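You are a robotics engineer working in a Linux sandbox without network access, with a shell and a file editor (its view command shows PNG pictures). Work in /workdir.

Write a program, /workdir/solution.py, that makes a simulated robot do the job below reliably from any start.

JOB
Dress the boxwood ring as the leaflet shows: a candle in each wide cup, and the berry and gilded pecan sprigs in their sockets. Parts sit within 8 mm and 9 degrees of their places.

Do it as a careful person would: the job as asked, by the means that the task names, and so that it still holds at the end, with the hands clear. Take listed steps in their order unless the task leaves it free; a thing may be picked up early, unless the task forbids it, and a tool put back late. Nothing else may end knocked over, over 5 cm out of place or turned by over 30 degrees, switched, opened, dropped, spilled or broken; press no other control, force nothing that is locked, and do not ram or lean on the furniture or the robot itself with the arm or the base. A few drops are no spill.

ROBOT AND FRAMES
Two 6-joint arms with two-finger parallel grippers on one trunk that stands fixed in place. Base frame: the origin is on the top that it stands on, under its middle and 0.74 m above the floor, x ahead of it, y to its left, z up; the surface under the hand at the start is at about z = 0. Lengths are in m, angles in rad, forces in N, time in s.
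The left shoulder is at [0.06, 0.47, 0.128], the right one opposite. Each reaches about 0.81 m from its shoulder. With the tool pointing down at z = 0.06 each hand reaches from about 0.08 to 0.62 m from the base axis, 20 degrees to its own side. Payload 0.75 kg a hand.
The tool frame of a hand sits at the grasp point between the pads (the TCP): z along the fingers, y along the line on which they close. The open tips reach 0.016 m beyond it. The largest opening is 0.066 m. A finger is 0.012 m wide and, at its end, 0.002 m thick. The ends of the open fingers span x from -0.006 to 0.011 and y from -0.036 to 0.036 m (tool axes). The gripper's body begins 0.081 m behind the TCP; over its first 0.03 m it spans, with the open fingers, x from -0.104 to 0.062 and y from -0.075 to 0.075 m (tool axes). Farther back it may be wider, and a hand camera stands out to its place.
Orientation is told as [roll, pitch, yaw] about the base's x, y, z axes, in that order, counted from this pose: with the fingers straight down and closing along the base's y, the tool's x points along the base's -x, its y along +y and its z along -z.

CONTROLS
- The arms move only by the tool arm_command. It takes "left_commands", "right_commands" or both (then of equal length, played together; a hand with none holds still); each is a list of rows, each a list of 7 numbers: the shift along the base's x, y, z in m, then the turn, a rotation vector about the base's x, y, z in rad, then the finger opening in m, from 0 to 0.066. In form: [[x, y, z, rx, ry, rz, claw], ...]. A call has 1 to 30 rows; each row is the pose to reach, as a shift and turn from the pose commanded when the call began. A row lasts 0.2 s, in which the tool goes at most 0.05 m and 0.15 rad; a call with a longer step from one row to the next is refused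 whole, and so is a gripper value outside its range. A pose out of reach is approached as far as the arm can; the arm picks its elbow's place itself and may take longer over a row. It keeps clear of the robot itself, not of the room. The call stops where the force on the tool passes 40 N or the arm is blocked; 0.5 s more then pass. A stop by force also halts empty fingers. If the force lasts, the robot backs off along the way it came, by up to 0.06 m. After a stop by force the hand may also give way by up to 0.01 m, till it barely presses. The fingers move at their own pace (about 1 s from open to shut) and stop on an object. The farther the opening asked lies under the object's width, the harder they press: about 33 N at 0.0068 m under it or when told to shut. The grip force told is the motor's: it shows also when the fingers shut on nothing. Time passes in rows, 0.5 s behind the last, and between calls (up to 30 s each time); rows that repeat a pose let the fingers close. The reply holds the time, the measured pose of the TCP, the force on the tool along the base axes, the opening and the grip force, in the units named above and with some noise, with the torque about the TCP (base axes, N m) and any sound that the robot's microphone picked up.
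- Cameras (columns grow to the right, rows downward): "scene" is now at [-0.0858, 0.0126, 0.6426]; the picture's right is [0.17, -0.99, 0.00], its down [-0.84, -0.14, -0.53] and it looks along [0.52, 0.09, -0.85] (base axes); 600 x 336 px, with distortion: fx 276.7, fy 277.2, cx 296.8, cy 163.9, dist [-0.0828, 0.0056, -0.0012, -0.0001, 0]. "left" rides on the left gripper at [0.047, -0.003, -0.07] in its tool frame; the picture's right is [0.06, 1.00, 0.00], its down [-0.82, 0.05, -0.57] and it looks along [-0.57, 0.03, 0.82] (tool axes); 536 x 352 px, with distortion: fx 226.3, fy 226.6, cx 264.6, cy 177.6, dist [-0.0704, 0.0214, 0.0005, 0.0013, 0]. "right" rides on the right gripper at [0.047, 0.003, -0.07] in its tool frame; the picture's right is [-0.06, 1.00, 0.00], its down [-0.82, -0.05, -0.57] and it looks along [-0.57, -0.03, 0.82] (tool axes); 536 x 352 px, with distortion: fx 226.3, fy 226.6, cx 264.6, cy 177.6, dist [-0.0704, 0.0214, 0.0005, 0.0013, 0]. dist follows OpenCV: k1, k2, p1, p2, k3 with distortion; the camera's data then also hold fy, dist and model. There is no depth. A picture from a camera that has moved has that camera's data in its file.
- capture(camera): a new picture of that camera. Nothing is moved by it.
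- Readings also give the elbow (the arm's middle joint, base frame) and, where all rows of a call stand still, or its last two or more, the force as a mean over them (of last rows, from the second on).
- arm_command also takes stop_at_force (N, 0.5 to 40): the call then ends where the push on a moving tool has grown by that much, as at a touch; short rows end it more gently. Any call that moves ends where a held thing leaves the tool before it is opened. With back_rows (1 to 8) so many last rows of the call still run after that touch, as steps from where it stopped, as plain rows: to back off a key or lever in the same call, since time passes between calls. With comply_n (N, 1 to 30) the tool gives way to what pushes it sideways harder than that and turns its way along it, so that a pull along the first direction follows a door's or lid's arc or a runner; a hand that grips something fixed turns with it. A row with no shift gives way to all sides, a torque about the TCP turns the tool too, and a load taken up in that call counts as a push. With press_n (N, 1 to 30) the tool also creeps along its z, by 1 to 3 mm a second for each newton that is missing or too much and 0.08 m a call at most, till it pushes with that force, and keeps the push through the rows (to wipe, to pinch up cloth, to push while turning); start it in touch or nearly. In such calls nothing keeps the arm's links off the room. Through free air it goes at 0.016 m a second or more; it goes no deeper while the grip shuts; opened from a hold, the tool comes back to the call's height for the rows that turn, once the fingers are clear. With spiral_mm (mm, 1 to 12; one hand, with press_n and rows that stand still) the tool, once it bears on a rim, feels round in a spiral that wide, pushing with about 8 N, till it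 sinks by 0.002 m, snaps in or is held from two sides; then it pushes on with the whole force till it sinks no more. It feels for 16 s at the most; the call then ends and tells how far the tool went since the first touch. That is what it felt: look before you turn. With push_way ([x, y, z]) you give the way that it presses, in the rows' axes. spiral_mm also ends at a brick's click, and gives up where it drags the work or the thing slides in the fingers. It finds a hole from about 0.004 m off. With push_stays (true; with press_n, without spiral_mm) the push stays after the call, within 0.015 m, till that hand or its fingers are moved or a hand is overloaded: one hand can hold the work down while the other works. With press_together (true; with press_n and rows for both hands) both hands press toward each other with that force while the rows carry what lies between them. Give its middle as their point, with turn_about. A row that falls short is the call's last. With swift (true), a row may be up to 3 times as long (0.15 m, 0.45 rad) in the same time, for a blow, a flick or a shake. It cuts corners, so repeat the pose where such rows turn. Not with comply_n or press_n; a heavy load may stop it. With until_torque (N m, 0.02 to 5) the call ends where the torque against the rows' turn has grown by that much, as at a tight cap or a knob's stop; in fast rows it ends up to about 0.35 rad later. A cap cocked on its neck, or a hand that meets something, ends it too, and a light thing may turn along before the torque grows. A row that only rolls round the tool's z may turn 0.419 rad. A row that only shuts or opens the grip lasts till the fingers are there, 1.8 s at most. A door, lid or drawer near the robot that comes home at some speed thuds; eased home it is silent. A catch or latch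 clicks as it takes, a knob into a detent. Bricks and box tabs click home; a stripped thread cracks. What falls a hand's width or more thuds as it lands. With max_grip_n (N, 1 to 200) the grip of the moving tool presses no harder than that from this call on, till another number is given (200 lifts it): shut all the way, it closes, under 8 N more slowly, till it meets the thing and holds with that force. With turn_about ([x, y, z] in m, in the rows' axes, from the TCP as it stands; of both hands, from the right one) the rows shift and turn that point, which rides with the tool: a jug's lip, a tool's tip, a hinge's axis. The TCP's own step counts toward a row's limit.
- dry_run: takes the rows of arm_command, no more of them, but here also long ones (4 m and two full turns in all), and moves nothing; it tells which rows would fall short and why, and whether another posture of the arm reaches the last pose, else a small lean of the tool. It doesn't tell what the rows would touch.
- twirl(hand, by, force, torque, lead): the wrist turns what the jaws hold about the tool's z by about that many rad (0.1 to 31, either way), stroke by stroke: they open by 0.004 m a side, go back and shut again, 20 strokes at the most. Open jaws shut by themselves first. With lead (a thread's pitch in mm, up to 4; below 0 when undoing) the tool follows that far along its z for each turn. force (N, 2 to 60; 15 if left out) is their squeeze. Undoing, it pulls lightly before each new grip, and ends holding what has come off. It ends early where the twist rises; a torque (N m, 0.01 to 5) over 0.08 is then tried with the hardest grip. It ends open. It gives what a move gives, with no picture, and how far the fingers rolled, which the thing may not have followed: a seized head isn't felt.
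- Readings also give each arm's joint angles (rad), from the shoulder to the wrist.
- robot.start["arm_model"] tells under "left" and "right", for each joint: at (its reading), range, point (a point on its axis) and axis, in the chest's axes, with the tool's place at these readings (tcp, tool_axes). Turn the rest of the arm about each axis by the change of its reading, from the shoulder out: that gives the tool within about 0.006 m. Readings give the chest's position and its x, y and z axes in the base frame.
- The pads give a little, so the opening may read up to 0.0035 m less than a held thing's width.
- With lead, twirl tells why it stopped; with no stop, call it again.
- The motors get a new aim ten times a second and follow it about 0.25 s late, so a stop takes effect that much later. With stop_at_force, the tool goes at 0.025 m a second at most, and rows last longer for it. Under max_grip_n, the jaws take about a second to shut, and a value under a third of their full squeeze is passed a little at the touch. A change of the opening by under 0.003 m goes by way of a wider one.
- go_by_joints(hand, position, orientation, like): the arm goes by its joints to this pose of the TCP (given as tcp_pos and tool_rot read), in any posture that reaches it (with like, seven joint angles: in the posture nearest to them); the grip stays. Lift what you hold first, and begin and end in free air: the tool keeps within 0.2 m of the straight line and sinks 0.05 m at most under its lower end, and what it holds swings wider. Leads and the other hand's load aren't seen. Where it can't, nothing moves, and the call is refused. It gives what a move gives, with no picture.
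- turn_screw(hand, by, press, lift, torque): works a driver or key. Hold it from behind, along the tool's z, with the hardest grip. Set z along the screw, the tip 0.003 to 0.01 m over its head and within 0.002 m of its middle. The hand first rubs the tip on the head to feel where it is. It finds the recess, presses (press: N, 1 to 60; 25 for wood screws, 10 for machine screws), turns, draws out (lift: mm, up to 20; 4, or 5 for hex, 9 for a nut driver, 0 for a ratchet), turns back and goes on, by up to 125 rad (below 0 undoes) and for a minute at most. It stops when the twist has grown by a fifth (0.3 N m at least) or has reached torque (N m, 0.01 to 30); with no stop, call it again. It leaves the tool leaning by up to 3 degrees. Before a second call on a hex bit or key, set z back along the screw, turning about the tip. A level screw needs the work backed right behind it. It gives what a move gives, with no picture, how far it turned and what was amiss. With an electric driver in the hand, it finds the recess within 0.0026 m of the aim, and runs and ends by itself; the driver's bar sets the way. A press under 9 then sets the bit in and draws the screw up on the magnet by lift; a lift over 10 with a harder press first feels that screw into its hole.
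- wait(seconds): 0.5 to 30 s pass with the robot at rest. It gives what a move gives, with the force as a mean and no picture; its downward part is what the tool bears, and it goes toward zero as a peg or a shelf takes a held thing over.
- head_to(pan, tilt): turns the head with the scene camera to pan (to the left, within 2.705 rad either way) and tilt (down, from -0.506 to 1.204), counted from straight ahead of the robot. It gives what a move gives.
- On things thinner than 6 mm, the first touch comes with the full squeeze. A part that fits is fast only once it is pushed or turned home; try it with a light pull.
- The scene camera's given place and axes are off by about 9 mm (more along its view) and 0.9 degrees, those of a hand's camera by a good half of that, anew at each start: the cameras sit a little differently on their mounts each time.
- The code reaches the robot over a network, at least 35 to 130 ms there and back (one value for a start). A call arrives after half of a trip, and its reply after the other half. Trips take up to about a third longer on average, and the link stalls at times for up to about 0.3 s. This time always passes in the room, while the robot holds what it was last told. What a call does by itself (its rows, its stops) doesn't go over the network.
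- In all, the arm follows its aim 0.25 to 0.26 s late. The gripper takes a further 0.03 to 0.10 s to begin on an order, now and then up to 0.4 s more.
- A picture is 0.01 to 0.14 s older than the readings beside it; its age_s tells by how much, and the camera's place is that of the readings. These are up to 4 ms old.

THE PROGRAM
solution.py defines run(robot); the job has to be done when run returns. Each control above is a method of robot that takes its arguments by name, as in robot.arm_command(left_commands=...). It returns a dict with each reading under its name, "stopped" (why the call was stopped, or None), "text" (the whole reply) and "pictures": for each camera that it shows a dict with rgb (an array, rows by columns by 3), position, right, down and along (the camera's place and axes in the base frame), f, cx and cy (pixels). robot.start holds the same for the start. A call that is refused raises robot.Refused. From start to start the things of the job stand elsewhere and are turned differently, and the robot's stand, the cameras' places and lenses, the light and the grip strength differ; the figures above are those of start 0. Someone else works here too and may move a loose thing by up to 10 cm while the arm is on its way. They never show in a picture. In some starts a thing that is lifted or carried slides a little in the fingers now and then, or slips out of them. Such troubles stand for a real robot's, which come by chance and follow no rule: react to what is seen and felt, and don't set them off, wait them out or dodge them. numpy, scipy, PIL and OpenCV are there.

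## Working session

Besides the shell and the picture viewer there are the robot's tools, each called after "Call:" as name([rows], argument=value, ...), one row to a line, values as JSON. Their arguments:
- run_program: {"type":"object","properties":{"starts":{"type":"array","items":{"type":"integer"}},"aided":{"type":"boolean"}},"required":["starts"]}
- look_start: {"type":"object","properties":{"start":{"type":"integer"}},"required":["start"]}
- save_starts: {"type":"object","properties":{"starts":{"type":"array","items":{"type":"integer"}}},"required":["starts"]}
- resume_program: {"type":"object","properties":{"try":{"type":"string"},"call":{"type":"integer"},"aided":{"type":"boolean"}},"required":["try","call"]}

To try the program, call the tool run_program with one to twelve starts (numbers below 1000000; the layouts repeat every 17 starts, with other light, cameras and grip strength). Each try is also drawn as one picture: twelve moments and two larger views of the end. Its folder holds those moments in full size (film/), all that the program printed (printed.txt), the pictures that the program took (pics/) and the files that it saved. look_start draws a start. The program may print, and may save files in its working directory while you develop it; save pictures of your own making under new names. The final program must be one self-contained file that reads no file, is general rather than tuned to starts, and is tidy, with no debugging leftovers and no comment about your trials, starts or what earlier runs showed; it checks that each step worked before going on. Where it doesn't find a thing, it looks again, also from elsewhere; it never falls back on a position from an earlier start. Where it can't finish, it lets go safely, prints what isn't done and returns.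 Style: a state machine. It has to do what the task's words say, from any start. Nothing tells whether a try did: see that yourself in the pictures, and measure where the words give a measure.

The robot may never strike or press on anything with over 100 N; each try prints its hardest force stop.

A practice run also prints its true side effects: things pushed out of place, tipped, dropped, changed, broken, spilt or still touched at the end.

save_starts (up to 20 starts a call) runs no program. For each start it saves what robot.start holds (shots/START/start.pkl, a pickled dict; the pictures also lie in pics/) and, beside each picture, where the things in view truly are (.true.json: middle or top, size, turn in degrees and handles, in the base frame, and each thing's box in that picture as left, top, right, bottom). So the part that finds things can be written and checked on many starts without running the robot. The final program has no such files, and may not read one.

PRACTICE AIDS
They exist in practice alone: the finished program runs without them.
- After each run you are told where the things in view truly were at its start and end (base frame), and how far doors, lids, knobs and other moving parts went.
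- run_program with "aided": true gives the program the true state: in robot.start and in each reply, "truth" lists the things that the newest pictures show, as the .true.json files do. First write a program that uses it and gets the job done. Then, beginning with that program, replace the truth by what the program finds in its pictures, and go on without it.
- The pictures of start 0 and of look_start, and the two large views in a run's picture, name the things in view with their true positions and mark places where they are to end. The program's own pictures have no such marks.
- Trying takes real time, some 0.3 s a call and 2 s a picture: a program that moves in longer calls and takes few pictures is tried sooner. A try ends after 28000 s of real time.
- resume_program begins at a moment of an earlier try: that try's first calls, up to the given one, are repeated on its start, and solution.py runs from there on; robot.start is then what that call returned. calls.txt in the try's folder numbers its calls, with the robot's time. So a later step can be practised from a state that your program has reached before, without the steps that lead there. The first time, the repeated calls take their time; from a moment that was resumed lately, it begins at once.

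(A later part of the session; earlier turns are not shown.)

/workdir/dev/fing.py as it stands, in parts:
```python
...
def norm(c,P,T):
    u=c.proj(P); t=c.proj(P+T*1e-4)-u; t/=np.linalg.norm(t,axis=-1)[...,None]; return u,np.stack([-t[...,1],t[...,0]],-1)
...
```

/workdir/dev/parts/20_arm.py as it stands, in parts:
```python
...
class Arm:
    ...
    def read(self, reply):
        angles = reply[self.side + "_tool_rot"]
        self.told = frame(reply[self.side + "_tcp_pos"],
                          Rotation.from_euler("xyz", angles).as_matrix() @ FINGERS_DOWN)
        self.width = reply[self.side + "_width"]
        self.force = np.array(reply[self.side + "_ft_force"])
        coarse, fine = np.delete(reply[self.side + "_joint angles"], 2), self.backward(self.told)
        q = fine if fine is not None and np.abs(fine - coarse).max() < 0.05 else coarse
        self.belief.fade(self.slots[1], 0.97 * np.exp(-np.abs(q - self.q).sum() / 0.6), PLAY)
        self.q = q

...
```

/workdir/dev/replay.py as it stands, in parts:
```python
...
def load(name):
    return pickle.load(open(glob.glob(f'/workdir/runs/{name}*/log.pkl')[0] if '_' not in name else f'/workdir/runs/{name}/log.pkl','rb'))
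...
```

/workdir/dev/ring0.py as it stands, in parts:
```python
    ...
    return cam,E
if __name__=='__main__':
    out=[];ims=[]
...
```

Call:
run_program(starts=[0,1,2,3,5,10], aided=true)

```text
start 0: the program ran to its end; ended at 271 s after 231 calls; force stops 0; side effects: none; picture: runs/011_start0/film.png
truly, at the start (base frame, m): boxwood ring middle [0.256, 0.002, 0.023], turned -95.0 degrees; berry sprig middle [0.264, -0.256, 0.046], turned -64.0 degrees; berry sprig middle [0.297, -0.322, 0.046], turned -64.0 degrees; berry sprig middle [0.33, -0.388, 0.046], turned -64.0 degrees; gilded pecan sprig middle [0.331, -0.223, 0.046], turned -64.0 degrees; gilded pecan sprig middle [0.364, -0.289, 0.046], turned -64.0 degrees; gilded pecan sprig middle [0.397, -0.355, 0.046], turned -64.0 degrees; short candle middle [0.296, 0.322, 0.055], turned -68.0 degrees; short candle middle [0.322, 0.259, 0.055], turned -68.0 degrees; short candle middle [0.348, 0.197, 0.055], turned -68.0 degrees; candle ring leaflet middle [0.546, 0.084, 0.133], turned -88.0 degrees; sprig block middle [0.33, -0.305, 0.013], turned -64.0 degrees; candle block middle [0.322, 0.259, 0.013], turned -68.0 degrees
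truly, at the end (base frame, m): boxwood ring middle [0.256, 0.002, 0.023], turned -95.0 degrees; berry sprig middle [0.327, 0.05, 0.064], turned -9.0 degrees; berry sprig middle [0.179, 0.04, 0.064], turned -8.0 degrees; berry sprig middle [0.23, -0.015, 0.024], turned 7.0 degrees; gilded pecan sprig middle [0.41, 0.188, 0.019], turned 15.0 degrees; gilded pecan sprig middle [0.077, -0.039, 0.019], turned -63.0 degrees; gilded pecan sprig middle [0.388, 0.132, 0.019], turned 40.0 degrees; short candle middle [0.296, 0.323, 0.055], turned -68.0 degrees; short candle middle [0.322, 0.26, 0.055], turned -68.0 degrees; short candle middle [0.207, -0.068, 0.073], turned -99.0 degrees; sprig block middle [0.329, -0.305, 0.013], turned -63.0 degrees; candle block middle [0.322, 0.26, 0.013], turned -68.0 degrees; candle ring leaflet middle [0.546, 0.084, 0.133], turned -88.0 degrees
True True 8 8 5 8 b 1 0.52 0.015 0.031 [2, 2] [  1.4   2.  -17.6] [1.9 3.8 3.2]
b 4 0.52 0.015 0.031 [1, 1] [  0.5   2.7 -17.6] [1.1 4.6 3.9]
b 7 0.52 0.028 0.031 [3, 3] [ 4.4  9.3 -1.2] [ 1.1  1.7 18.2]
g 2 0.52 0.017 0.014 [1, 1] [ 8.1 -0.2 -0.9] [ 0.5 -7.6 14.1]
g 5 0.52 0.015 0.016 [2, 0] [ 3.6 10.  -1.4] [ 1.6  3.8 16.7]
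g 8 0.52 0.028 0.031 [1, 1] [ 5.8  7.7 -1.1] [ 0.8  3.  15.5]
4 7 0 7 c 6 0.52 0.021 0.032 [3, 1] [  0.3  -0.9 -20.3] [ 0.3 -0.9  4.9]
SETBACK the left arm stopped on its way 227  1.049]
hardest press of base, trunk or arm so far: 32 N
stops so far: 1
stopped in row 10 (left hand): the arm was blocked (upper arm on something outside); the commanded pose is now the measured one
SETBACK the left arm stopped on its way 230  1.049]
hardest press of base, trunk or arm so far: 36 N
stops so far: 2
stopped in row 10 (left hand): the arm was blocked (upper arm on something outside); the commanded pose is now the measured one

start 1: the program ran to its end; ended at 329 s after 267 calls; force stops 0; side effects: none; picture: runs/011_start1/film.png
truly, at the start (base frame, m): boxwood ring middle [0.269, 0.028, 0.023], turned -91.0 degrees; berry sprig middle [0.188, -0.189, 0.046], turned -60.0 degrees; berry sprig middle [0.225, -0.253, 0.046], turned -60.0 degrees; berry sprig middle [0.261, -0.318, 0.046], turned -60.0 degrees; gilded pecan sprig middle [0.253, -0.153, 0.046], turned -60.0 degrees; gilded pecan sprig middle [0.289, -0.217, 0.046], turned -60.0 degrees; gilded pecan sprig middle [0.326, -0.281, 0.046], turned -60.0 degrees; short candle middle [0.331, 0.372, 0.055], turned -104.0 degrees; short candle middle [0.315, 0.306, 0.055], turned -104.0 degrees; short candle middle [0.299, 0.24, 0.055], turned -104.0 degrees; sprig block middle [0.257, -0.235, 0.013], turned -60.0 degrees; candle ring leaflet middle [0.549, -0.035, 0.133], turned -89.0 degrees; candle block middle [0.315, 0.306, 0.013], turned -104.0 degrees
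truly, at the end (base frame, m): boxwood ring middle [0.269, 0.028, 0.023], turned -91.0 degrees; berry sprig middle [0.336, 0.079, 0.064], turned -92.0 degrees; berry sprig middle [0.191, 0.06, 0.064], turned -77.0 degrees; berry sprig middle [0.283, -0.056, 0.064], turned -36.0 degrees; gilded pecan sprig middle [0.286, 0.11, 0.064], turned -30.0 degrees; gilded pecan sprig middle [0.191, 0.0, 0.064], turned -73.0 degrees; gilded pecan sprig middle [0.334, -0.028, 0.064], turned -37.0 degrees; short candle middle [0.227, 0.102, 0.073], turned -149.0 degrees; short candle middle [0.346, 0.037, 0.083], turned -99.0 degrees; short candle middle [0.225, -0.045, 0.073], turned -112.0 degrees; candle block middle [0.313, 0.306, 0.013], turned -104.0 degrees; sprig block middle [0.256, -0.236, 0.013], turned -60.0 degrees
True True 8 8 4 7 b 1 0.52 0.018 0.031 [2, 2] [  0.6   0.7 -18.8] [1.1 0.5 6.2]
b 4 0.52 0.019 0.031 [1, 1] [  2.    1.8 -17.1] [ 0.9 -1.5  6.6]
b 7 0.52 0.02 0.031 [3, 2] [  0.1   2.  -18.5] [-0.2 -0.4  8.8]
g 2 0.52 0.018 0.015 [2, 2] [  0.3   0.7 -18.6] [-0.3  0.3  5.3]
g 5 0.52 0.017 0.026 [1, 1] [  0.5   1.2 -17.6] [-0.1 -1.5  7.2]
g 8 0.52 0.028 0.012 [0, 1] [  0.    0.5 -18.6] [-1.1 -0.1  6.7]
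0 0 0 0 c 6 0.52 0.016 0.015 [0, 0] [  1.4  -0.3 -20.5] [1.  0.4 4.2]
c 0 0.52 0.015 0.016 [0, 0] [ 5.  -6.9 -0.8] [ 1.1 -0.1 15.2]
c 3 0.52 0.025 0.017 [0, 0] [  3.   -0.3 -19.6] [1.2 0.8 6.3]

start 2: the program ran to its end; ended at 288 s after 249 calls; force stops 0; side effects: none; picture: runs/011_start2/film.png
truly, at the start (base frame, m): boxwood ring middle [0.306, 0.026, 0.023], turned -95.0 degrees; berry sprig middle [0.209, -0.183, 0.046], turned -106.0 degrees; berry sprig middle [0.189, -0.254, 0.046], turned -106.0 degrees; berry sprig middle [0.168, -0.325, 0.046], turned -106.0 degrees; gilded pecan sprig middle [0.28, -0.203, 0.046], turned -106.0 degrees; gilded pecan sprig middle [0.26, -0.274, 0.046], turned -106.0 degrees; gilded pecan sprig middle [0.239, -0.346, 0.046], turned -106.0 degrees; short candle middle [0.251, 0.366, 0.055], turned -86.0 degrees; short candle middle [0.255, 0.298, 0.055], turned -86.0 degrees; short candle middle [0.26, 0.23, 0.055], turned -86.0 degrees; candle ring leaflet middle [0.589, -0.024, 0.133], turned -88.0 degrees; sprig block middle [0.224, -0.264, 0.013], turned -106.0 degrees; candle block middle [0.255, 0.298, 0.013], turned -86.0 degrees
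truly, at the end (base frame, m): boxwood ring middle [0.306, 0.026, 0.023], turned -95.0 degrees; berry sprig middle [0.369, 0.068, 0.072], turned -138.0 degrees; berry sprig middle [0.204, 0.28, 0.019], turned 33.0 degrees; berry sprig middle [0.178, -0.12, 0.019], turned 143.0 degrees; gilded pecan sprig middle [0.405, -0.65, 0.019], turned 32.0 degrees; gilded pecan sprig middle [0.223, 0.005, 0.064], turned -78.0 degrees; gilded pecan sprig middle [0.368, -0.031, 0.064], turned -96.0 degrees; short candle middle [0.27, 0.103, 0.073], turned -108.0 degrees; short candle middle [0.392, 0.019, 0.073], turned -116.0 degrees; short candle middle [0.258, -0.043, 0.073], turned -94.0 degrees; candle block middle [0.255, 0.298, 0.013], turned -86.0 degrees; sprig block middle [0.223, -0.266, 0.013], turned -106.0 degrees; cracker bridge middle [0.145, -0.69, 0.012], turned -84.0 degrees
True True 4 no 4 8 b 1 0.52 0.016 0.031 [2, 2] [3.5 6.3 2.1] [ 0.1  0.7 13. ]
b 4 0.52 0.015 0.031 [1, 1] [3.4 8.2 3. ] [ 0.6 -2.1 15.6]
b 7 0.52 0.018 0.031 [4, 4] [  1.    1.4 -17.9] [ 0.8 -0.3  6.4]
SETBACK no free way for the right arm 113 
g 5 0.52 0.019 0.031 [2, 1] [ -1.6   1.8 -16.3] [-0.7 -1.7  8.2]
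g 8 0.52 0.027 0.031 [1, 1] [  1.2   2.2 -15.3] [0.1 0.  8.3]
4 6 0 6 c 6 0.52 0.017 0.02 [1, 1] [  0.2  -0.  -18.8] [ 0.3 -1.4  5.5]
c 0 0.52 0.015 0.016 [1, 0] [ -0.8  -3.  -17.2] [ 1.  -2.6  7.3]
c 3 0.52 0.02 0.038 [3, 3] [  0.8  -1.  -17.9] [-0.9  0.9  7.1]

start 3: the program ran to its end; ended at 317 s after 271 calls; force stops 0; side effects: ring candle is still touched; picture: runs/011_start3/film.png
truly, at the start (base frame, m): boxwood ring middle [0.268, -0.017, 0.023], turned -81.0 degrees; berry sprig middle [0.115, -0.247, 0.046], turned -60.0 degrees; berry sprig middle [0.152, -0.311, 0.046], turned -60.0 degrees; berry sprig middle [0.19, -0.375, 0.046], turned -60.0 degrees; gilded pecan sprig middle [0.179, -0.21, 0.046], turned -60.0 degrees; gilded pecan sprig middle [0.216, -0.274, 0.046], turned -60.0 degrees; gilded pecan sprig middle [0.254, -0.338, 0.046], turned -60.0 degrees; short candle middle [0.275, 0.349, 0.055], turned -103.0 degrees; short candle middle [0.259, 0.283, 0.055], turned -103.0 degrees; short candle middle [0.244, 0.216, 0.055], turned -103.0 degrees; candle ring leaflet middle [0.536, -0.112, 0.133], turned -85.0 degrees; sprig block middle [0.184, -0.292, 0.013], turned -60.0 degrees; candle block middle [0.259, 0.283, 0.013], turned -103.0 degrees
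truly, at the end (base frame, m): boxwood ring middle [0.268, -0.017, 0.023], turned -81.0 degrees; berry sprig middle [0.326, 0.047, 0.064], turned -94.0 degrees; berry sprig middle [0.195, 0.178, 0.019], turned 4.0 degrees; berry sprig middle [0.394, -0.041, 0.025], turned 64.0 degrees; gilded pecan sprig middle [0.272, 0.068, 0.064], turned -136.0 degrees; gilded pecan sprig middle [0.193, -0.056, 0.064], turned -6.0 degrees; gilded pecan sprig middle [0.342, -0.06, 0.064], turned -49.0 degrees; short candle middle [0.361, 0.444, 0.225], turned -65.0 degrees; short candle middle [0.352, -0.004, 0.073], turned -119.0 degrees; short candle middle [0.236, -0.096, 0.073], turned -84.0 degrees; candle block middle [0.256, 0.284, 0.013], turned -104.0 degrees; sprig block middle [0.184, -0.293, 0.013], turned -60.0 degrees; candle ring leaflet middle [0.536, -0.112, 0.133], turned -85.0 degrees
True True 7 8 5 8 b 1 0.52 0.017 0.031 [2, 2] [  1.6   0.5 -18. ] [ 0.  -0.7  7. ]
b 4 0.52 0.023 0.031 [1, 1] [ 1.7  8.8 -1. ] [ 0.   2.5 15.1]
b 7 0.52 0.012 0.031 [3, 2] [6.9 8.8 0.2] [-0.4 -2.4 18.2]
g 2 0.52 0.024 0.015 [1, 2] [  2.7  -0.9 -17.6] [-0.3  1.9  9.6]
g 5 0.52 0.015 0.031 [4, 3] [ -0.8   2.4 -15.8] [-1.2 -0.1  9.1]
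g 8 0.52 0.017 0.021 [1, 1] [  1.9   2.  -18.1] [-0.3 -0.3  7.6]
0 5 0 5 c 6 0.52 0.02 0.017 [1, 1] [  1.6  -2.5 -17.8] [ 0.6 -4.6  8.1]
c 0 0.52 0.016 0.016 [1, 0] [  0.2  -1.4 -18.1] [-0.7  1.2  8.1]
SETBACK the left arm stopped on its way 270  1.0, 0.0], [0.0, 0.0, 1.0]]
head pan, tilt: [0.0, 1.052]
stops so far: 1
stopped in row 3 (left hand): the arm was blocked (upper arm on something outside); the commanded pose is now the measured one

start 5: the program ran to its end; ended at 313 s after 246 calls; force stops 0; side effects: ring candle is still touched; picture: runs/011_start5/film.png
truly, at the start (base frame, m): boxwood ring middle [0.282, 0.012, 0.023], turned -87.0 degrees; berry sprig middle [0.181, -0.224, 0.046], turned -68.0 degrees; berry sprig middle [0.209, -0.292, 0.046], turned -68.0 degrees; berry sprig middle [0.237, -0.361, 0.046], turned -68.0 degrees; gilded pecan sprig middle [0.249, -0.196, 0.046], turned -68.0 degrees; gilded pecan sprig middle [0.277, -0.264, 0.046], turned -68.0 degrees; gilded pecan sprig middle [0.305, -0.332, 0.046], turned -68.0 degrees; short candle middle [0.234, 0.338, 0.055], turned -113.0 degrees; short candle middle [0.208, 0.275, 0.055], turned -113.0 degrees; short candle middle [0.181, 0.213, 0.055], turned -113.0 degrees; candle ring leaflet middle [0.528, -0.059, 0.133], turned -88.0 degrees; sprig block middle [0.243, -0.278, 0.013], turned -68.0 degrees; candle block middle [0.208, 0.275, 0.013], turned -113.0 degrees
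truly, at the end (base frame, m): boxwood ring middle [0.282, 0.012, 0.023], turned -87.0 degrees; berry sprig middle [0.343, 0.068, 0.064], turned -89.0 degrees; berry sprig middle [0.201, 0.039, 0.064], turned -73.0 degrees; berry sprig middle [0.302, -0.07, 0.064], turned -50.0 degrees; gilded pecan sprig middle [0.294, 0.095, 0.064], turned -145.0 degrees; gilded pecan sprig middle [0.202, -0.021, 0.064], turned -8.0 degrees; gilded pecan sprig middle [0.35, -0.039, 0.064], turned -41.0 degrees; short candle middle [0.368, 0.447, 0.229], turned -54.0 degrees; short candle middle [0.291, 0.015, 0.02], turned 124.0 degrees; short candle middle [0.235, -0.032, 0.073], turned 179.0 degrees; sprig block middle [0.242, -0.279, 0.013], turned -67.0 degrees; candle block middle [0.205, 0.278, 0.013], turned -114.0 degrees; candle ring leaflet middle [0.528, -0.059, 0.133], turned -88.0 degrees
True True 6 9 5 8 b 1 0.52 0.019 0.031 [2, 2] [  3.   -0.  -19.2] [0.9 1.5 8.1]
b 4 0.52 0.016 0.031 [1, 1] [  3.7   1.5 -19. ] [1.  1.1 3. ]
b 7 0.52 0.026 0.031 [1, 2] [  2.    0.4 -19.7] [-0.2 -1.2  6.9]
g 2 0.52 0.022 0.015 [1, 1] [  2.1  -1.8 -20.1] [-1.7 -8.8  3.4]
g 5 0.52 0.015 0.024 [1, 1] [ -0.    1.  -19.5] [-0.1  0.7  6.1]
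g 8 0.52 0.028 0.016 [1, 1] [  1.2   0.5 -19.5] [ 0.  -0.4  4.8]
0 0 0 0 LOST candle 6 202
c 0 0.52 0.022 0.015 [0, 0] [ 4.6 -3.2 -1.3] [ 1.1 -1.1 15.9]
SETBACK the left arm stopped on its way 245 est axes: [[1.0, 0.0, 0.0], [0.0, 1.0, 0.0], [0.0, 0.0, 1.0]]
head pan, tilt: [0.0, 1.049]
stops so far: 1
stopped in row 3 (left hand): the arm was blocked; the commanded pose is now the measured one

start 10: the program ran to its end; ended at 331 s after 273 calls; force stops 0; side effects: none; picture: runs/011_start10/film.png
truly, at the start (base frame, m): boxwood ring middle [0.195, 0.009, 0.023], turned -91.0 degrees; berry sprig middle [0.112, -0.204, 0.046], turned -87.0 degrees; berry sprig middle [0.116, -0.278, 0.046], turned -87.0 degrees; berry sprig middle [0.12, -0.352, 0.046], turned -87.0 degrees; gilded pecan sprig middle [0.186, -0.2, 0.046], turned -87.0 degrees; gilded pecan sprig middle [0.19, -0.274, 0.046], turned -87.0 degrees; gilded pecan sprig middle [0.194, -0.348, 0.046], turned -87.0 degrees; short candle middle [0.132, 0.365, 0.055], turned -81.0 degrees; short candle middle [0.143, 0.298, 0.055], turned -81.0 degrees; short candle middle [0.154, 0.231, 0.055], turned -81.0 degrees; candle ring leaflet middle [0.461, -0.065, 0.133], turned -84.0 degrees; sprig block middle [0.153, -0.276, 0.013], turned -87.0 degrees; candle block middle [0.143, 0.298, 0.013], turned -81.0 degrees
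truly, at the end (base frame, m): boxwood ring middle [0.195, 0.009, 0.023], turned -91.0 degrees; berry sprig middle [0.26, 0.066, 0.064], turned -85.0 degrees; berry sprig middle [-0.005, 0.295, 0.019], turned -27.0 degrees; berry sprig middle [0.119, -0.354, 0.046], turned -87.0 degrees; gilded pecan sprig middle [0.21, 0.093, 0.064], turned -147.0 degrees; gilded pecan sprig middle [0.114, -0.017, 0.064], turned -80.0 degrees; gilded pecan sprig middle [0.261, -0.044, 0.064], turned 8.0 degrees; short candle middle [0.132, 0.365, 0.055], turned -81.0 degrees; short candle middle [0.318, 0.056, 0.026], turned 23.0 degrees; short candle middle [0.152, -0.065, 0.073], turned -156.0 degrees; candle block middle [0.143, 0.298, 0.013], turned -81.0 degrees; sprig block middle [0.152, -0.278, 0.013], turned -87.0 degrees; candle ring leaflet middle [0.461, -0.065, 0.133], turned -85.0 degrees
True True 7 9 4 8 b 1 0.52 0.015 0.031 [2, 2] [  0.4   1.2 -17.8] [0.9 0.6 4.9]
b 4 0.52 0.015 0.02 [2, 1] [2.4 9.8 0.5] [ 0.2  2.5 16.8]
SETBACK the right arm stopped on its way 80 d 0.0 rad)
right joints allow a turn about the tool's z of: [0.349, 0.0]
chest position: [-0.0, 0.0, 0.128]
chest axes: [[1.0, 0.0, 0.0], [0.0, 1.0, 0.0], [0.0, 0.0, 1.0]]
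head pan, tilt: [0.0, 1.049]
g 2 0.52 0.021 0.014 [1, 1] [  0.4  -0.8 -19.9] [ 0.1  4.6 12. ]
g 5 0.52 0.019 0.029 [1, 1] [  1.8   1.8 -19.4] [ 1.5 -1.1  7.4]
g 8 0.52 0.018 0.031 [1, 1] [ -0.4   2.6 -18.2] [-3.  -0.1  4.2]
0 5 0 5 c 6 0.52 0.016 0.017 [1, 1] [  0.1  -0.2 -19.9] [-1.4  2.3  6.7]
c 0 0.52 0.021 0.017 [2, 2] [ 1.1 -7.1  1.6] [-1.2  0.  18.4]
SETBACK the left arm stopped on its way 271 31, 0.4331]
left joints allow a turn about the tool's z of: [0.175, 0.0]
chest position: [-0.0, 0.0, 0.128]
chest axes: [[1.0, 0.0, 0.0], [0.0, 1.0, 0.0], [0.0, 0.0, 1.0]]
head pan, tilt: [0.0, 1.049]
```

```bash
df -h /workdir | tail -1; du -sh /workdir/runs
```

```text
/dev/vda        252G  2.0G   80G   3% /
579M	/workdir/runs
```

```bash
cd /workdir/dev; cat > events.py <<'EOF'
import sys
from replay import *
def events(name,held=True):
    L=load(name); prev=None; print('==',name)
    for i,(n,kw,r) in enumerate(L):
        if isinstance(r,str): print(i,'REFUSED',r[:200]); continue
        side='left' if 'left_commands' in kw or kw.get('hand')=='left' else 'right'
        t=[x for x in r['text'].split('\n') if not x.startswith(('time_s','left_','right_','chest','head pan','left joints allow','right joints allow','stops so far','hardest','taken','every row'))]
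        if t: print(i,r.get('time_s'),r.get(side+'_joint angles'),r.get(side+'_elbow'),r.get(side+'_tcp_pos'),[x[-130:] for x in t])
        if 'truth' in r:
            cur={t['name']:t for t in r['truth'] if t['name'] in('boxwood ring','sprig block','candle block','candle ring leaflet')}
            prev=prev or {}
            for k in cur:
                if k in prev and (np.linalg.norm(np.subtract(cur[k]['centre'],prev[k]['centre']))>0.004 or abs(cur[k]['yaw']-prev[k]['yaw'])>2): print(i,'MOVED',k,prev[k]['centre'],prev[k]['yaw'],cur[k]['centre'],cur[k]['yaw'])
                prev[k]=cur[k]
if __name__=='__main__':
    import os
    for f in sorted(glob.glob(f'/workdir/runs/{sys.argv[1]}*')): events(os.path.basename(f))
EOF
python3 events.py 011; python3 - <<'EOF'
from replay import *
L=load('011_start5')
for i in range(193,204):
    n,kw,r=L[i]; print(i,n,r.get('time_s'),r.get('left_tcp_pos'),r.get('left_width'),r.get('left_gripper_force'),[(t['centre'],t['tilt']) for t in r.get('truth',[]) if t['name']=='short candle' and t['centre'][1]<0.24])
EOF
```

```text
== 011_start0
187 206.2 [1.049, 0.213, 0.0, 1.869, -0.045, 0.473, -0.002] [0.1208, -0.3649, 0.409] [0.3099, -0.0445, 0.0955] ['heard: thud']
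226 262.5 [0.508, -0.524, 0.0, 2.34, 0.204, 0.86, -0.328] [-0.026, 0.518, 0.4181] [0.2922, 0.3059, 0.169] ['the left upper arm leant on something, up to 33 N', 'stopped in row 10 (left hand): the arm was blocked (upper arm on something outside); the commanded pose is now the measured one']
229 268.1 [0.51, -0.524, 0.0, 2.311, 0.195, 0.86, -0.307] [-0.0261, 0.518, 0.4179] [0.299, 0.3028, 0.18] ['the left upper arm leant on something, up to 36 N', 'stopped in row 10 (left hand): the arm was blocked (upper arm on something outside); the commanded pose is now the measured one']
230 270.7 [0.117, -0.288, 0.0, 1.785, -0.017, 1.417, 0.176] [0.0321, 0.473, 0.433] [0.3744, 0.4365, 0.2602] ['the left upper arm leant on something, up to 11 N']
== 011_start1
240 299.7 [0.328, -0.724, 0.0, 2.463, 0.009, 0.902, -0.003] [-0.0862, 0.52, 0.3918] [0.2848, 0.3919, 0.167] ['the left upper arm leant on something, up to 24 N']
242 301.6 [0.347, -0.586, 0.0, 2.534, -0.003, 0.674, 0.002] [-0.0499, 0.51, 0.4111] [0.306, 0.3812, 0.1269] ['the left upper arm leant on something, up to 26 N']
== 011_start10
70 85.1 [1.478, 0.326, 0.0, 1.721, -0.052, 0.583, -0.01] [0.074, -0.3182, 0.3928] [0.1131, 0.0445, 0.0817] ['heard: thud']
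79 100.3 [1.562, -0.284, 0.0, 2.517, -0.333, 1.37, 2.653] [0.0601, -0.4968, 0.433] [0.1252, -0.3433, 0.0781] ["d out of reach, approached as far as the arm can: row 6 (row 6: the arm would meet the robot's body; short by 0.003 m and 0.0 rad)"]
205 243.6 [1.782, -0.389, 0.0, 2.255, -0.503, 1.37, 1.772] [0.0719, 0.527, 0.428] [0.1066, 0.2385, 0.165] ['the left upper arm leant on something, up to 27 N']
207 245.4 [1.7, -0.344, 0.0, 2.367, -0.55, 1.176, 1.775] [0.066, 0.515, 0.4309] [0.1266, 0.2345, 0.1244] ['the left upper arm leant on something, up to 22 N']
262 303.7 [1.007, 0.305, 0.0, 1.632, 0.464, 0.777, -0.906] [0.1391, 0.346, 0.3959] [0.2826, 0.0009, 0.1214] ["each, approached as far as the arm can: row 1 (row 1: the arm can't take that pose from this posture; short by 0.0 m and 0.07 rad)"]
270 321.6 [0.407, -0.323, 0.0, 2.457, 0.246, 1.475, -2.737] [0.024, 0.4848, 0.431] [0.1581, 0.3748, 0.098] ["d out of reach, approached as far as the arm can: row 2 (row 2: the arm would meet the robot's body; short by 0.005 m and 0.0 rad)"]
== 011_start2
115 136.7 [0.745, -0.75, 0.0, 2.491, 0.019, 0.937, 0.028] [-0.0578, -0.5792, 0.3881] [0.2225, -0.3159, 0.1587] ['heard: thud, thud']
== 011_start3
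89 112.0 [1.012, 0.108, 0.0, 2.026, -0.033, 0.49, 0.003] [0.109, -0.392, 0.4201] [0.2978, -0.0947, 0.0861] ['heard: thud']
260 306.0 [0.288, -0.761, 0.0, 2.62, 0.269, 0.831, -0.466] [-0.097, 0.5161, 0.3861] [0.2529, 0.372, 0.1266] ['the left upper arm leant on something, up to 10 N']
262 307.8 [0.377, -0.557, 0.0, 2.677, 0.307, 0.56, -0.48] [-0.04, 0.5099, 0.414] [0.2708, 0.352, 0.0829] ['the left upper arm leant on something, up to 8 N']
267 313.2 [0.37, -0.623, 0.0, 2.541, 0.232, 0.791, -0.393] [-0.0579, 0.5158, 0.407] [0.2727, 0.3524, 0.1267] ['the left upper arm leant on something, up to 20 N']
269 314.4 [0.401, -0.588, 0.0, 2.477, 0.202, 0.803, -0.351] [-0.047, 0.5163, 0.411] [0.2847, 0.3434, 0.1401] ['the left upper arm leant on something, up to 29 N', 'stopped in row 3 (left hand): the arm was blocked (upper arm on something outside); the commanded pose is now the measured one']
== 011_start5
242 308.3 [0.377, -0.716, 0.0, 2.597, 0.365, 0.897, -0.784] [-0.0811, 0.5259, 0.3941] [0.2329, 0.3417, 0.1245] ['the left upper arm leant on something, up to 29 N']
244 309.9 [0.412, -0.663, 0.0, 2.485, 0.311, 0.965, -0.667] [-0.0659, 0.5252, 0.401] [0.2458, 0.3344, 0.1471] ['the left upper arm leant on something, up to 29 N', 'stopped in row 3 (left hand): the arm was blocked; the commanded pose is now the measured one']
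193 capture None None None None [([0.181, 0.213, 0.055], 0)]
194 arm_command 244.6 [0.18, 0.2127, 0.0849] 0.0371 0.1 [([0.181, 0.213, 0.055], 0)]
195 arm_command 245.4 [0.1809, 0.2129, 0.0829] 0.0371 0.0 [([0.181, 0.213, 0.055], 0)]
196 arm_command 246.8 [0.181, 0.2145, 0.0824] 0.0133 32.9 [([0.181, 0.217, 0.056], 6)]
197 capture None None None None [([0.181, 0.217, 0.056], 6)]
198 arm_command 249.0 [0.1798, 0.2147, 0.1328] 0.0133 32.4 [([0.179, 0.219, 0.106], 6)]
199 capture None None None None [([0.179, 0.219, 0.106], 6)]
200 arm_command 253.5 [0.2447, -0.0632, 0.1491] 0.0129 33.1 [([0.242, -0.036, 0.112], 10)]
201 capture None None None None [([0.242, -0.036, 0.111], 10)]
202 capture None None None None [([0.242, -0.036, 0.111], 10)]
203 arm_command 255.4 [0.2445, -0.0618, 0.1451] 0.0658 0.0 [([0.235, -0.032, 0.073], 0)]
```

```bash
cd /workdir; ls; ls dev dev/parts runs; cat dev/parts/10_geometry.py
```

```text
dev
pics
runs
shots
solution.py
start0
v
dev:
base.py
events.py
exp1.py
exp2.py
fing.py
fr.py
fr2.py
fr3.py
geo.py
kin0.py
kin1.py
parts
plot.py
replay.py
ring0.py
ring1.py
ring2.py
ring3.py
ringobs.pkl
ringpose.pkl
sheet.py
t1.py
wrap.py

dev/parts:
10_geometry.py
20_arm.py
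30_ring.py
40_parts.py
50_plan.py

runs:
002_start6
003_start4
004_start4
005_start13
005_start2
005_start7
006_start11
006_start4
007_start6
008_start9
009_start9
010_start9
011_start0
011_start1
011_start10
011_start2
011_start3
011_start5
"""Dress the boxwood ring as its leaflet shows: berries, then pecans, then candles."""
import copy
import itertools

import cv2
import numpy as np
from scipy import ndimage
from scipy.spatial.transform import Rotation

# ---------------------------------------------------------------- geometry

UP = np.array([0.0, 0.0, 1.0])
FINGERS_DOWN = np.diag([-1.0, 1.0, -1.0])


def turn(vector):
    return cv2.Rodrigues(np.asarray(vector, float))[0]


def turn_vector(matrix):
    return Rotation.from_matrix(matrix).as_rotvec()


def frame(position=(0, 0, 0), axes=np.eye(3)):
    pose = np.eye(4)
    pose[:3, :3], pose[:3, 3] = axes, position
    return pose


def nudge(six):
    """The pose of a shift and a rotation vector."""
    return frame(six[:3], turn(six[3:]))


def inverse(pose):
    return frame(-pose[:3, :3].T @ pose[:3, 3], pose[:3, :3].T)


def carry(pose, points):
    return np.asarray(points) @ pose[:3, :3].T + pose[:3, 3]


def length(vectors):
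    return np.linalg.norm(vectors, axis=-1)


def unit(vectors):
    return vectors / np.maximum(length(vectors), 1e-12)[..., None]


def heading(angles):
    """Level unit vectors at these angles from the base's x."""
    angles = np.asarray(angles, float)
    return np.stack([np.cos(angles), np.sin(angles), np.zeros_like(angles)], -1)


def leaning(azimuth, lean):
    """Tool axes with the fingers swung from straight down toward an azimuth."""
    return turn(UP * azimuth) @ turn([0, -lean, 0]) @ FINGERS_DOWN


def robust_fit(residuals, size, rounds=8):
    """Gauss-Newton from zero with a unit prior; gives the solution and its covariance."""
    z = np.zeros(size)
    for step in range(rounds):
        r = residuals(z)
        jacobian = np.column_stack([(residuals(z + d) - r) / 1e-4 for d in np.eye(size) * 1e-4])
        scale = max(2.0, 2.0 * np.median(np.abs(r)), 30.0 / 3 ** step)
        weighted = jacobian.T / (1 + (r / scale) ** 2)
        covariance = np.linalg.inv(np.eye(size) + weighted @ jacobian)
        change = covariance @ (z + weighted @ r)
        z = z - change
        if step > 2 and np.abs(change).max() < 2e-3:
            break
    return z, covariance


class View:
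    """A picture with its lens and the pose from which it was taken."""

    def __init__(self, picture):
        self.rgb = np.asarray(picture["rgb"], np.float32)
        axes = np.column_stack([picture["right"], picture["down"], picture["along"]])
        self.pose = frame(picture["position"], Rotation.from_matrix(axes).as_matrix())
        self.focal = np.array([picture["f"], picture.get("fy", picture["f"])])
        self.centre = np.array([picture["cx"], picture["cy"]])
        self.lens = np.array(picture.get("dist", np.zeros(5)), float)

    def seen_from(self, pose):
        view = copy.copy(self)
        view.pose = pose
        return view

    @property
    def eye(self):
        return self.pose[:3, 3]

    def distort(self, xy):
        k1, k2, p1, p2, k3 = self.lens
        x, y = xy[..., 0], xy[..., 1]
        r = np.minimum(x * x + y * y, 3.0)
        gain = 1 + r * (k1 + r * (k2 + r * k3))
        return np.stack([x * gain + 2 * p1 * x * y + p2 * (r + 2 * x * x),
                         y * gain + p1 * (r + 2 * y * y) + 2 * p2 * x * y], -1)

    def project(self, points):
        local = (np.asarray(points) - self.eye) @ self.pose[:3, :3]
        flat = np.clip(local[..., :2] / np.maximum(local[..., 2:], 1e-4), -8, 8)
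        return self.distort(flat) * self.focal + self.centre

    def rays(self, pixels):
        seen = (np.asarray(pixels, float) - self.centre) / self.focal
        flat = seen
        for _ in range(12):
            flat = flat + seen - self.distort(flat)
        return unit(np.concatenate([flat, np.ones_like(flat[..., :1])], -1)) @ self.pose[:3, :3].T

    def on_level(self, pixels, height):
        rays = self.rays(pixels)
        return self.eye + rays * ((height - self.eye[2]) / np.minimum(rays[..., 2:], -1e-3))

    def shows(self, pixels, margin=2):
        size = np.array(self.rgb.shape[1::-1])
        return ((pixels >= margin) & (pixels <= size - 1 - margin)).all(-1)


def sample(image, pixels):
    """The image at sub-pixel places of any array shape."""
    pixels = np.asarray(pixels, np.float32)
    flat = pixels.reshape(-1, 2)
    grid = np.concatenate([flat, np.zeros((-len(flat) % 512 or 512, 2), np.float32)]).reshape(-1, 512, 2)
    values = cv2.remap(image, grid, None, cv2.INTER_LINEAR, borderMode=cv2.BORDER_REPLICATE)
    return values.reshape((-1,) + image.shape[2:])[:len(flat)].reshape(pixels.shape[:-1] + image.shape[2:])


def outline_normals(view, points, tangents):
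    """Pixels of outline points and the picture's normals to the outline there."""
    pixels = view.project(points)
    along = unit(view.project(points + tangents * 1e-4) - pixels)
    return pixels, np.stack([-along[..., 1], along[..., 0]], -1)


def steepest_rise(image, pixels, normals, reach):
    """Where the image rises most along each normal, and by how much per pixel."""
    steps = np.arange(-reach, reach + 0.01, 0.2)
    profile = sample(image, pixels[:, None] + normals[:, None] * steps[:, None])
    slope = ndimage.gaussian_filter1d(profile, 3.5, axis=1, order=1) / 0.2
    best = slope.argmax(1)
    inner = (best > 2) & (best < len(steps) - 3)
    return pixels + normals * steps[best][:, None], slope.max(1) * inner
```

```bash
cd /workdir; cat dev/parts/20_arm.py
```

```text
# ---------------------------------------------------------------- the arms

LINKS = np.array([(0, 0, 0), (0.05955, 0, 0.3), (0, 0, 0.2), (0, 0, 0.1), (0, 0, 0.1048), (0, 0, 0.095)])
JOINT_LOW = np.array([-2.9, -1.7, 0.33, -2.9, 0.2, -2.9])
JOINT_HIGH = np.array([2.9, 1.17, 2.95, 2.9, 2.13, 2.9])
OPEN = 0.066
PLAY = np.radians([0.05, 0.05, 0.08, 0.35, 0.2, 0.25])


class Setback(Exception):
    """A step did not work out as it should."""


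class Belief:
    """A joint Gaussian estimate of the calibration and of where things stand."""

    def __init__(self):
        self.mean, self.cov, self.slots = np.zeros(0), np.zeros((0, 0)), {}

    def __getitem__(self, name):
        return self.mean[self.slots[name]]

    def assume(self, name, value, spread):
        """Sets a quantity anew, unrelated to all others."""
        if name not in self.slots:
            self.slots[name] = np.arange(len(spread)) + len(self.mean)
            self.mean = np.pad(self.mean, (0, len(spread)))
            self.cov = np.pad(self.cov, (0, len(spread)))
        self.fade(name, 0.0, spread)
        self.mean[self.slots[name]] = value

    def fade(self, name, keep, spread):
        slot = self.slots[name]
        self.mean[slot] *= keep
        self.cov[slot, :] *= keep
        self.cov[:, slot] *= keep
        self.cov[slot, slot] += (1 - keep ** 2) * np.square(spread)

    def given(self, names, residuals):
        """The belief after a measurement, stated as residuals that depend on the named slots."""
        slot = np.concatenate([self.slots[name] for name in names])
        root = np.linalg.cholesky(self.cov[np.ix_(slot, slot)] + 1e-14 * np.eye(len(slot)))
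        gain = np.linalg.solve(root, self.cov[slot]).T
        after = copy.copy(self)

        def trial(z):
            after.mean = self.mean + gain @ z
            return residuals(after)

        z, spread = robust_fit(trial, len(slot))
        after.mean = self.mean + gain @ z
        after.cov = self.cov - gain @ (np.eye(len(slot)) - spread) @ gain.T
        return after, float(length(z))

    def adopt(self, other):
        self.mean, self.cov = other.mean, other.cov


class Arm:
    """One arm: its kinematics, its calibration and moves that allow for its joints' friction."""

    def __init__(self, robot, side, belief):
        self.robot, self.side, self.belief = robot, side, belief
        self.sign = -1 if side == "left" else 1
        self.shoulder = np.add(robot.start["arm_model"][side]["point"][1], robot.start["chest position"])
        self.axes = np.array([(0, 0, self.sign), (0, 1, 0), (0, 1, 0), (0, 0, self.sign), (0, 1, 0),
                              (0, 0, self.sign)], float)
        self.slots = [side + " zeros", side + " play", side + " mount"]
        belief.assume(self.slots[0], 0, np.radians([1.3, 1.0, 1.2, 2.5, 2.5, 2.5]))
        belief.assume(self.slots[1], 0, PLAY)
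        belief.assume(self.slots[2], 0, [0.004] * 3 + [0.007] * 3)
        self.q = np.zeros(6)
        self.read(robot.start)
        self.mount = inverse(self.told) @ View(robot.start["pictures"][side]).pose
        self.aim = self.forward(self.q - np.mean(self.friction_band(self.q), 0))
        self.claw = OPEN
        self.lag = np.zeros((2, 6))

    def read(self, reply):
        angles = reply[self.side + "_tool_rot"]
        self.told = frame(reply[self.side + "_tcp_pos"],
                          Rotation.from_euler("xyz", angles).as_matrix() @ FINGERS_DOWN)
        self.width = reply[self.side + "_width"]
        self.force = np.array(reply[self.side + "_ft_force"])
        coarse, fine = np.delete(reply[self.side + "_joint angles"], 2), self.backward(self.told)
        q = fine if fine is not None and np.abs(fine - coarse).max() < 0.05 else coarse
        self.belief.fade(self.slots[1], 0.97 * np.exp(-np.abs(q - self.q).sum() / 0.6), PLAY)
        self.q = q

    def chain(self, q):
        """The places of the six joints and the pose of the tool."""
        place, axes, places = self.shoulder, np.eye(3), []
        for axis, link, angle in zip(self.axes, LINKS, q):
            places.append(place)
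            axes = axes @ turn(axis * angle)
            place = place + axes @ link
        return np.array(places), frame(place, axes)

    def forward(self, q):
        return self.chain(q)[1]

    def backward(self, pose):
        """Joint angles (elbow up) for a pose of the tool, or None beyond the reach."""
        wrist = pose[:3, 3] - pose[:3, 2] * LINKS[4:, 2].sum() - self.shoulder
        upper, fore, span = length(LINKS[1]), LINKS[2:4, 2].sum(), length(wrist)
        if not 0.02 < span < upper + fore:
            return None
        crank, swing = np.arctan2(LINKS[1, 0], LINKS[1, 2]), np.arctan2(wrist[1], wrist[0])
        lift = (np.arctan2(length(wrist[:2]), wrist[2]) - crank
                - np.arccos((upper ** 2 + span ** 2 - fore ** 2) / (2 * upper * span)))
        bend = np.pi + crank - np.arccos((upper ** 2 + fore ** 2 - span ** 2) / (2 * upper * fore))
        m = (turn(UP * swing) @ turn([0, lift + bend, 0])).T @ pose[:3, :3]
        return np.array([swing * self.sign, lift, bend, np.arctan2(m[1, 2], m[0, 2]) * self.sign,
                         np.arccos(np.clip(m[2, 2], -1, 1)), np.arctan2(m[2, 1], -m[2, 0]) * self.sign])

    def error(self, belief=None):
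        """True joint angles less the told ones."""
        belief = belief or self.belief
        return belief[self.slots[0]] + belief[self.slots[1]]

    def tool(self, belief=None):
        """The true pose of the tool."""
        return self.forward(self.q + self.error(belief))

    def camera_in_tool(self, belief=None):
        error = (belief or self.belief)[self.slots[2]]
        return frame(self.mount[:3, 3] + error[:3], turn(error[3:]) @ self.mount[:3, :3])

    def camera(self, belief=None):
        return self.tool(belief) @ self.camera_in_tool(belief)

    def look(self):
        return View(self.robot.capture(camera=self.side)["pictures"][self.side]).seen_from(self.camera())

    def joints_for(self, pose):
        """Told joint angles at which the tool truly has this pose, or None."""
        q = self.backward(pose)
        if q is None:
            return None
        q = q - self.error()
        return q if (q > JOINT_LOW).all() and (q < JOINT_HIGH).all() else None

    def friction_band(self, q):
        """How far each joint rests beyond its aim after a move up, and after a move down."""
        places, pose = self.chain(q)
        out = heading(q[0] * self.sign)
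        shoulder, elbow = (places[3] - places[1]) @ out, (places[5] - places[2]) @ out
        wrist = (pose[:3, 3] - places[4]) @ out
        middle = np.array([0, 0.9 + 54 * shoulder, 31 * elbow, 0, 50 * wrist - 1.5, 0])
        half = np.array([4, 2.3 + 29 * abs(shoulder), 2 + 20 * abs(elbow), 2.3, 2, 3.3])
        return np.array([middle - half, middle + half]) * 1e-3

    def play_rows(self, aims, **options):
        """Sends poses as rows; tells whether they all ran."""
        for first in range(0, len(aims), 30):
            batch = aims[first:first + 30]
            rows = [[*(aim[:3, 3] - self.aim[:3, 3]).tolist(),
                     *turn_vector(aim[:3, :3] @ self.aim[:3, :3].T).tolist(), float(self.claw)] for aim in batch]
            reply = self.robot.arm_command(**{self.side + "_commands": rows}, **options)
            self.read(reply)
            self.aim = batch[-1]
            if reply["stopped"]:
                self.aim = self.told
                return False
            if "out of reach" in reply["text"]:
                self.aim = self.forward(self.q - np.mean(self.friction_band(self.q), 0))
                return False
        return True

    def follow(self, path, stride=0.03, **options):
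        """Goes through joint angles, each joint's aim led by its friction."""
        before = last = self.q
        aims, previous = [], self.aim
        for q in path:
            way = np.where(np.abs(q - last) > 0.001, np.sign(q - last), 0)
            start, end = self.forward(last), self.forward(q)
            count = max(length(end[:3, 3] - start[:3, 3]) / stride, np.abs(q - last).max() / (3.5 * stride))
            for share in np.linspace(0, 1, int(count) + 2)[1:]:
                between = last + (q - last) * share
                low, high = self.friction_band(between) + self.lag
                aim = self.forward(between - (low + high) / 2 - way * (low - high) / 2)
                shift, spin = aim[:3, 3] - previous[:3, 3], turn_vector(aim[:3, :3] @ previous[:3, :3].T)
                for part in np.linspace(0, 1, int(max(length(shift) / 0.045, length(spin) / 0.13)) + 2)[1:]:
                    aims.append(frame(previous[:3, 3] + shift * part, turn(spin * part) @ previous[:3, :3]))
                previous = aim
            last = q
        if not self.play_rows(aims, **options):
            raise Setback(f"the {self.side} arm stopped on its way")
        return way, before

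    def learn_lag(self, goal, way, before):
        for row, sense in enumerate((1, -1)):
            self.lag[row] += np.where(way == sense, np.clip(self.q - goal, -0.006, 0.006) * 0.25, 0)
        self.lag = np.clip(self.lag, -0.02, 0.02)

    def line_to(self, pose):
        """Joint angles along the straight way from the tool's pose to this one."""
        start = self.tool()
        shift, spin = pose[:3, 3] - start[:3, 3], turn_vector(pose[:3, :3] @ start[:3, :3].T)
        shares = np.linspace(0, 1, int(max(length(shift) / 0.02, length(spin) / 0.1)) + 2)[1:]
        path = [self.joints_for(frame(start[:3, 3] + shift * s, turn(spin * s) @ start[:3, :3])) for s in shares]
        if path[-1] is None:
            raise Setback(f"a pose is beyond the {self.side} arm's reach")
        return [q for q in path if q is not None]

    def glide(self, pose, stride=0.015, **options):
        return self.follow(self.line_to(pose), stride, **options)

    def settle(self, pose, tolerance=0.001, point=(0, 0, 0), tries=6):
        """Brings a point of the tool to within the tolerance of where this pose has it."""
        for _ in range(tries):
            if length(carry(self.tool(), point) - carry(pose, point)) < tolerance:
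                break
            path = self.line_to(pose)
            self.learn_lag(path[-1], *self.follow(path, 0.015))

    def grip(self, width, **options):
        self.claw = float(np.clip(width, 0, OPEN))
        self.play_rows([self.aim] * 2, **options)
```

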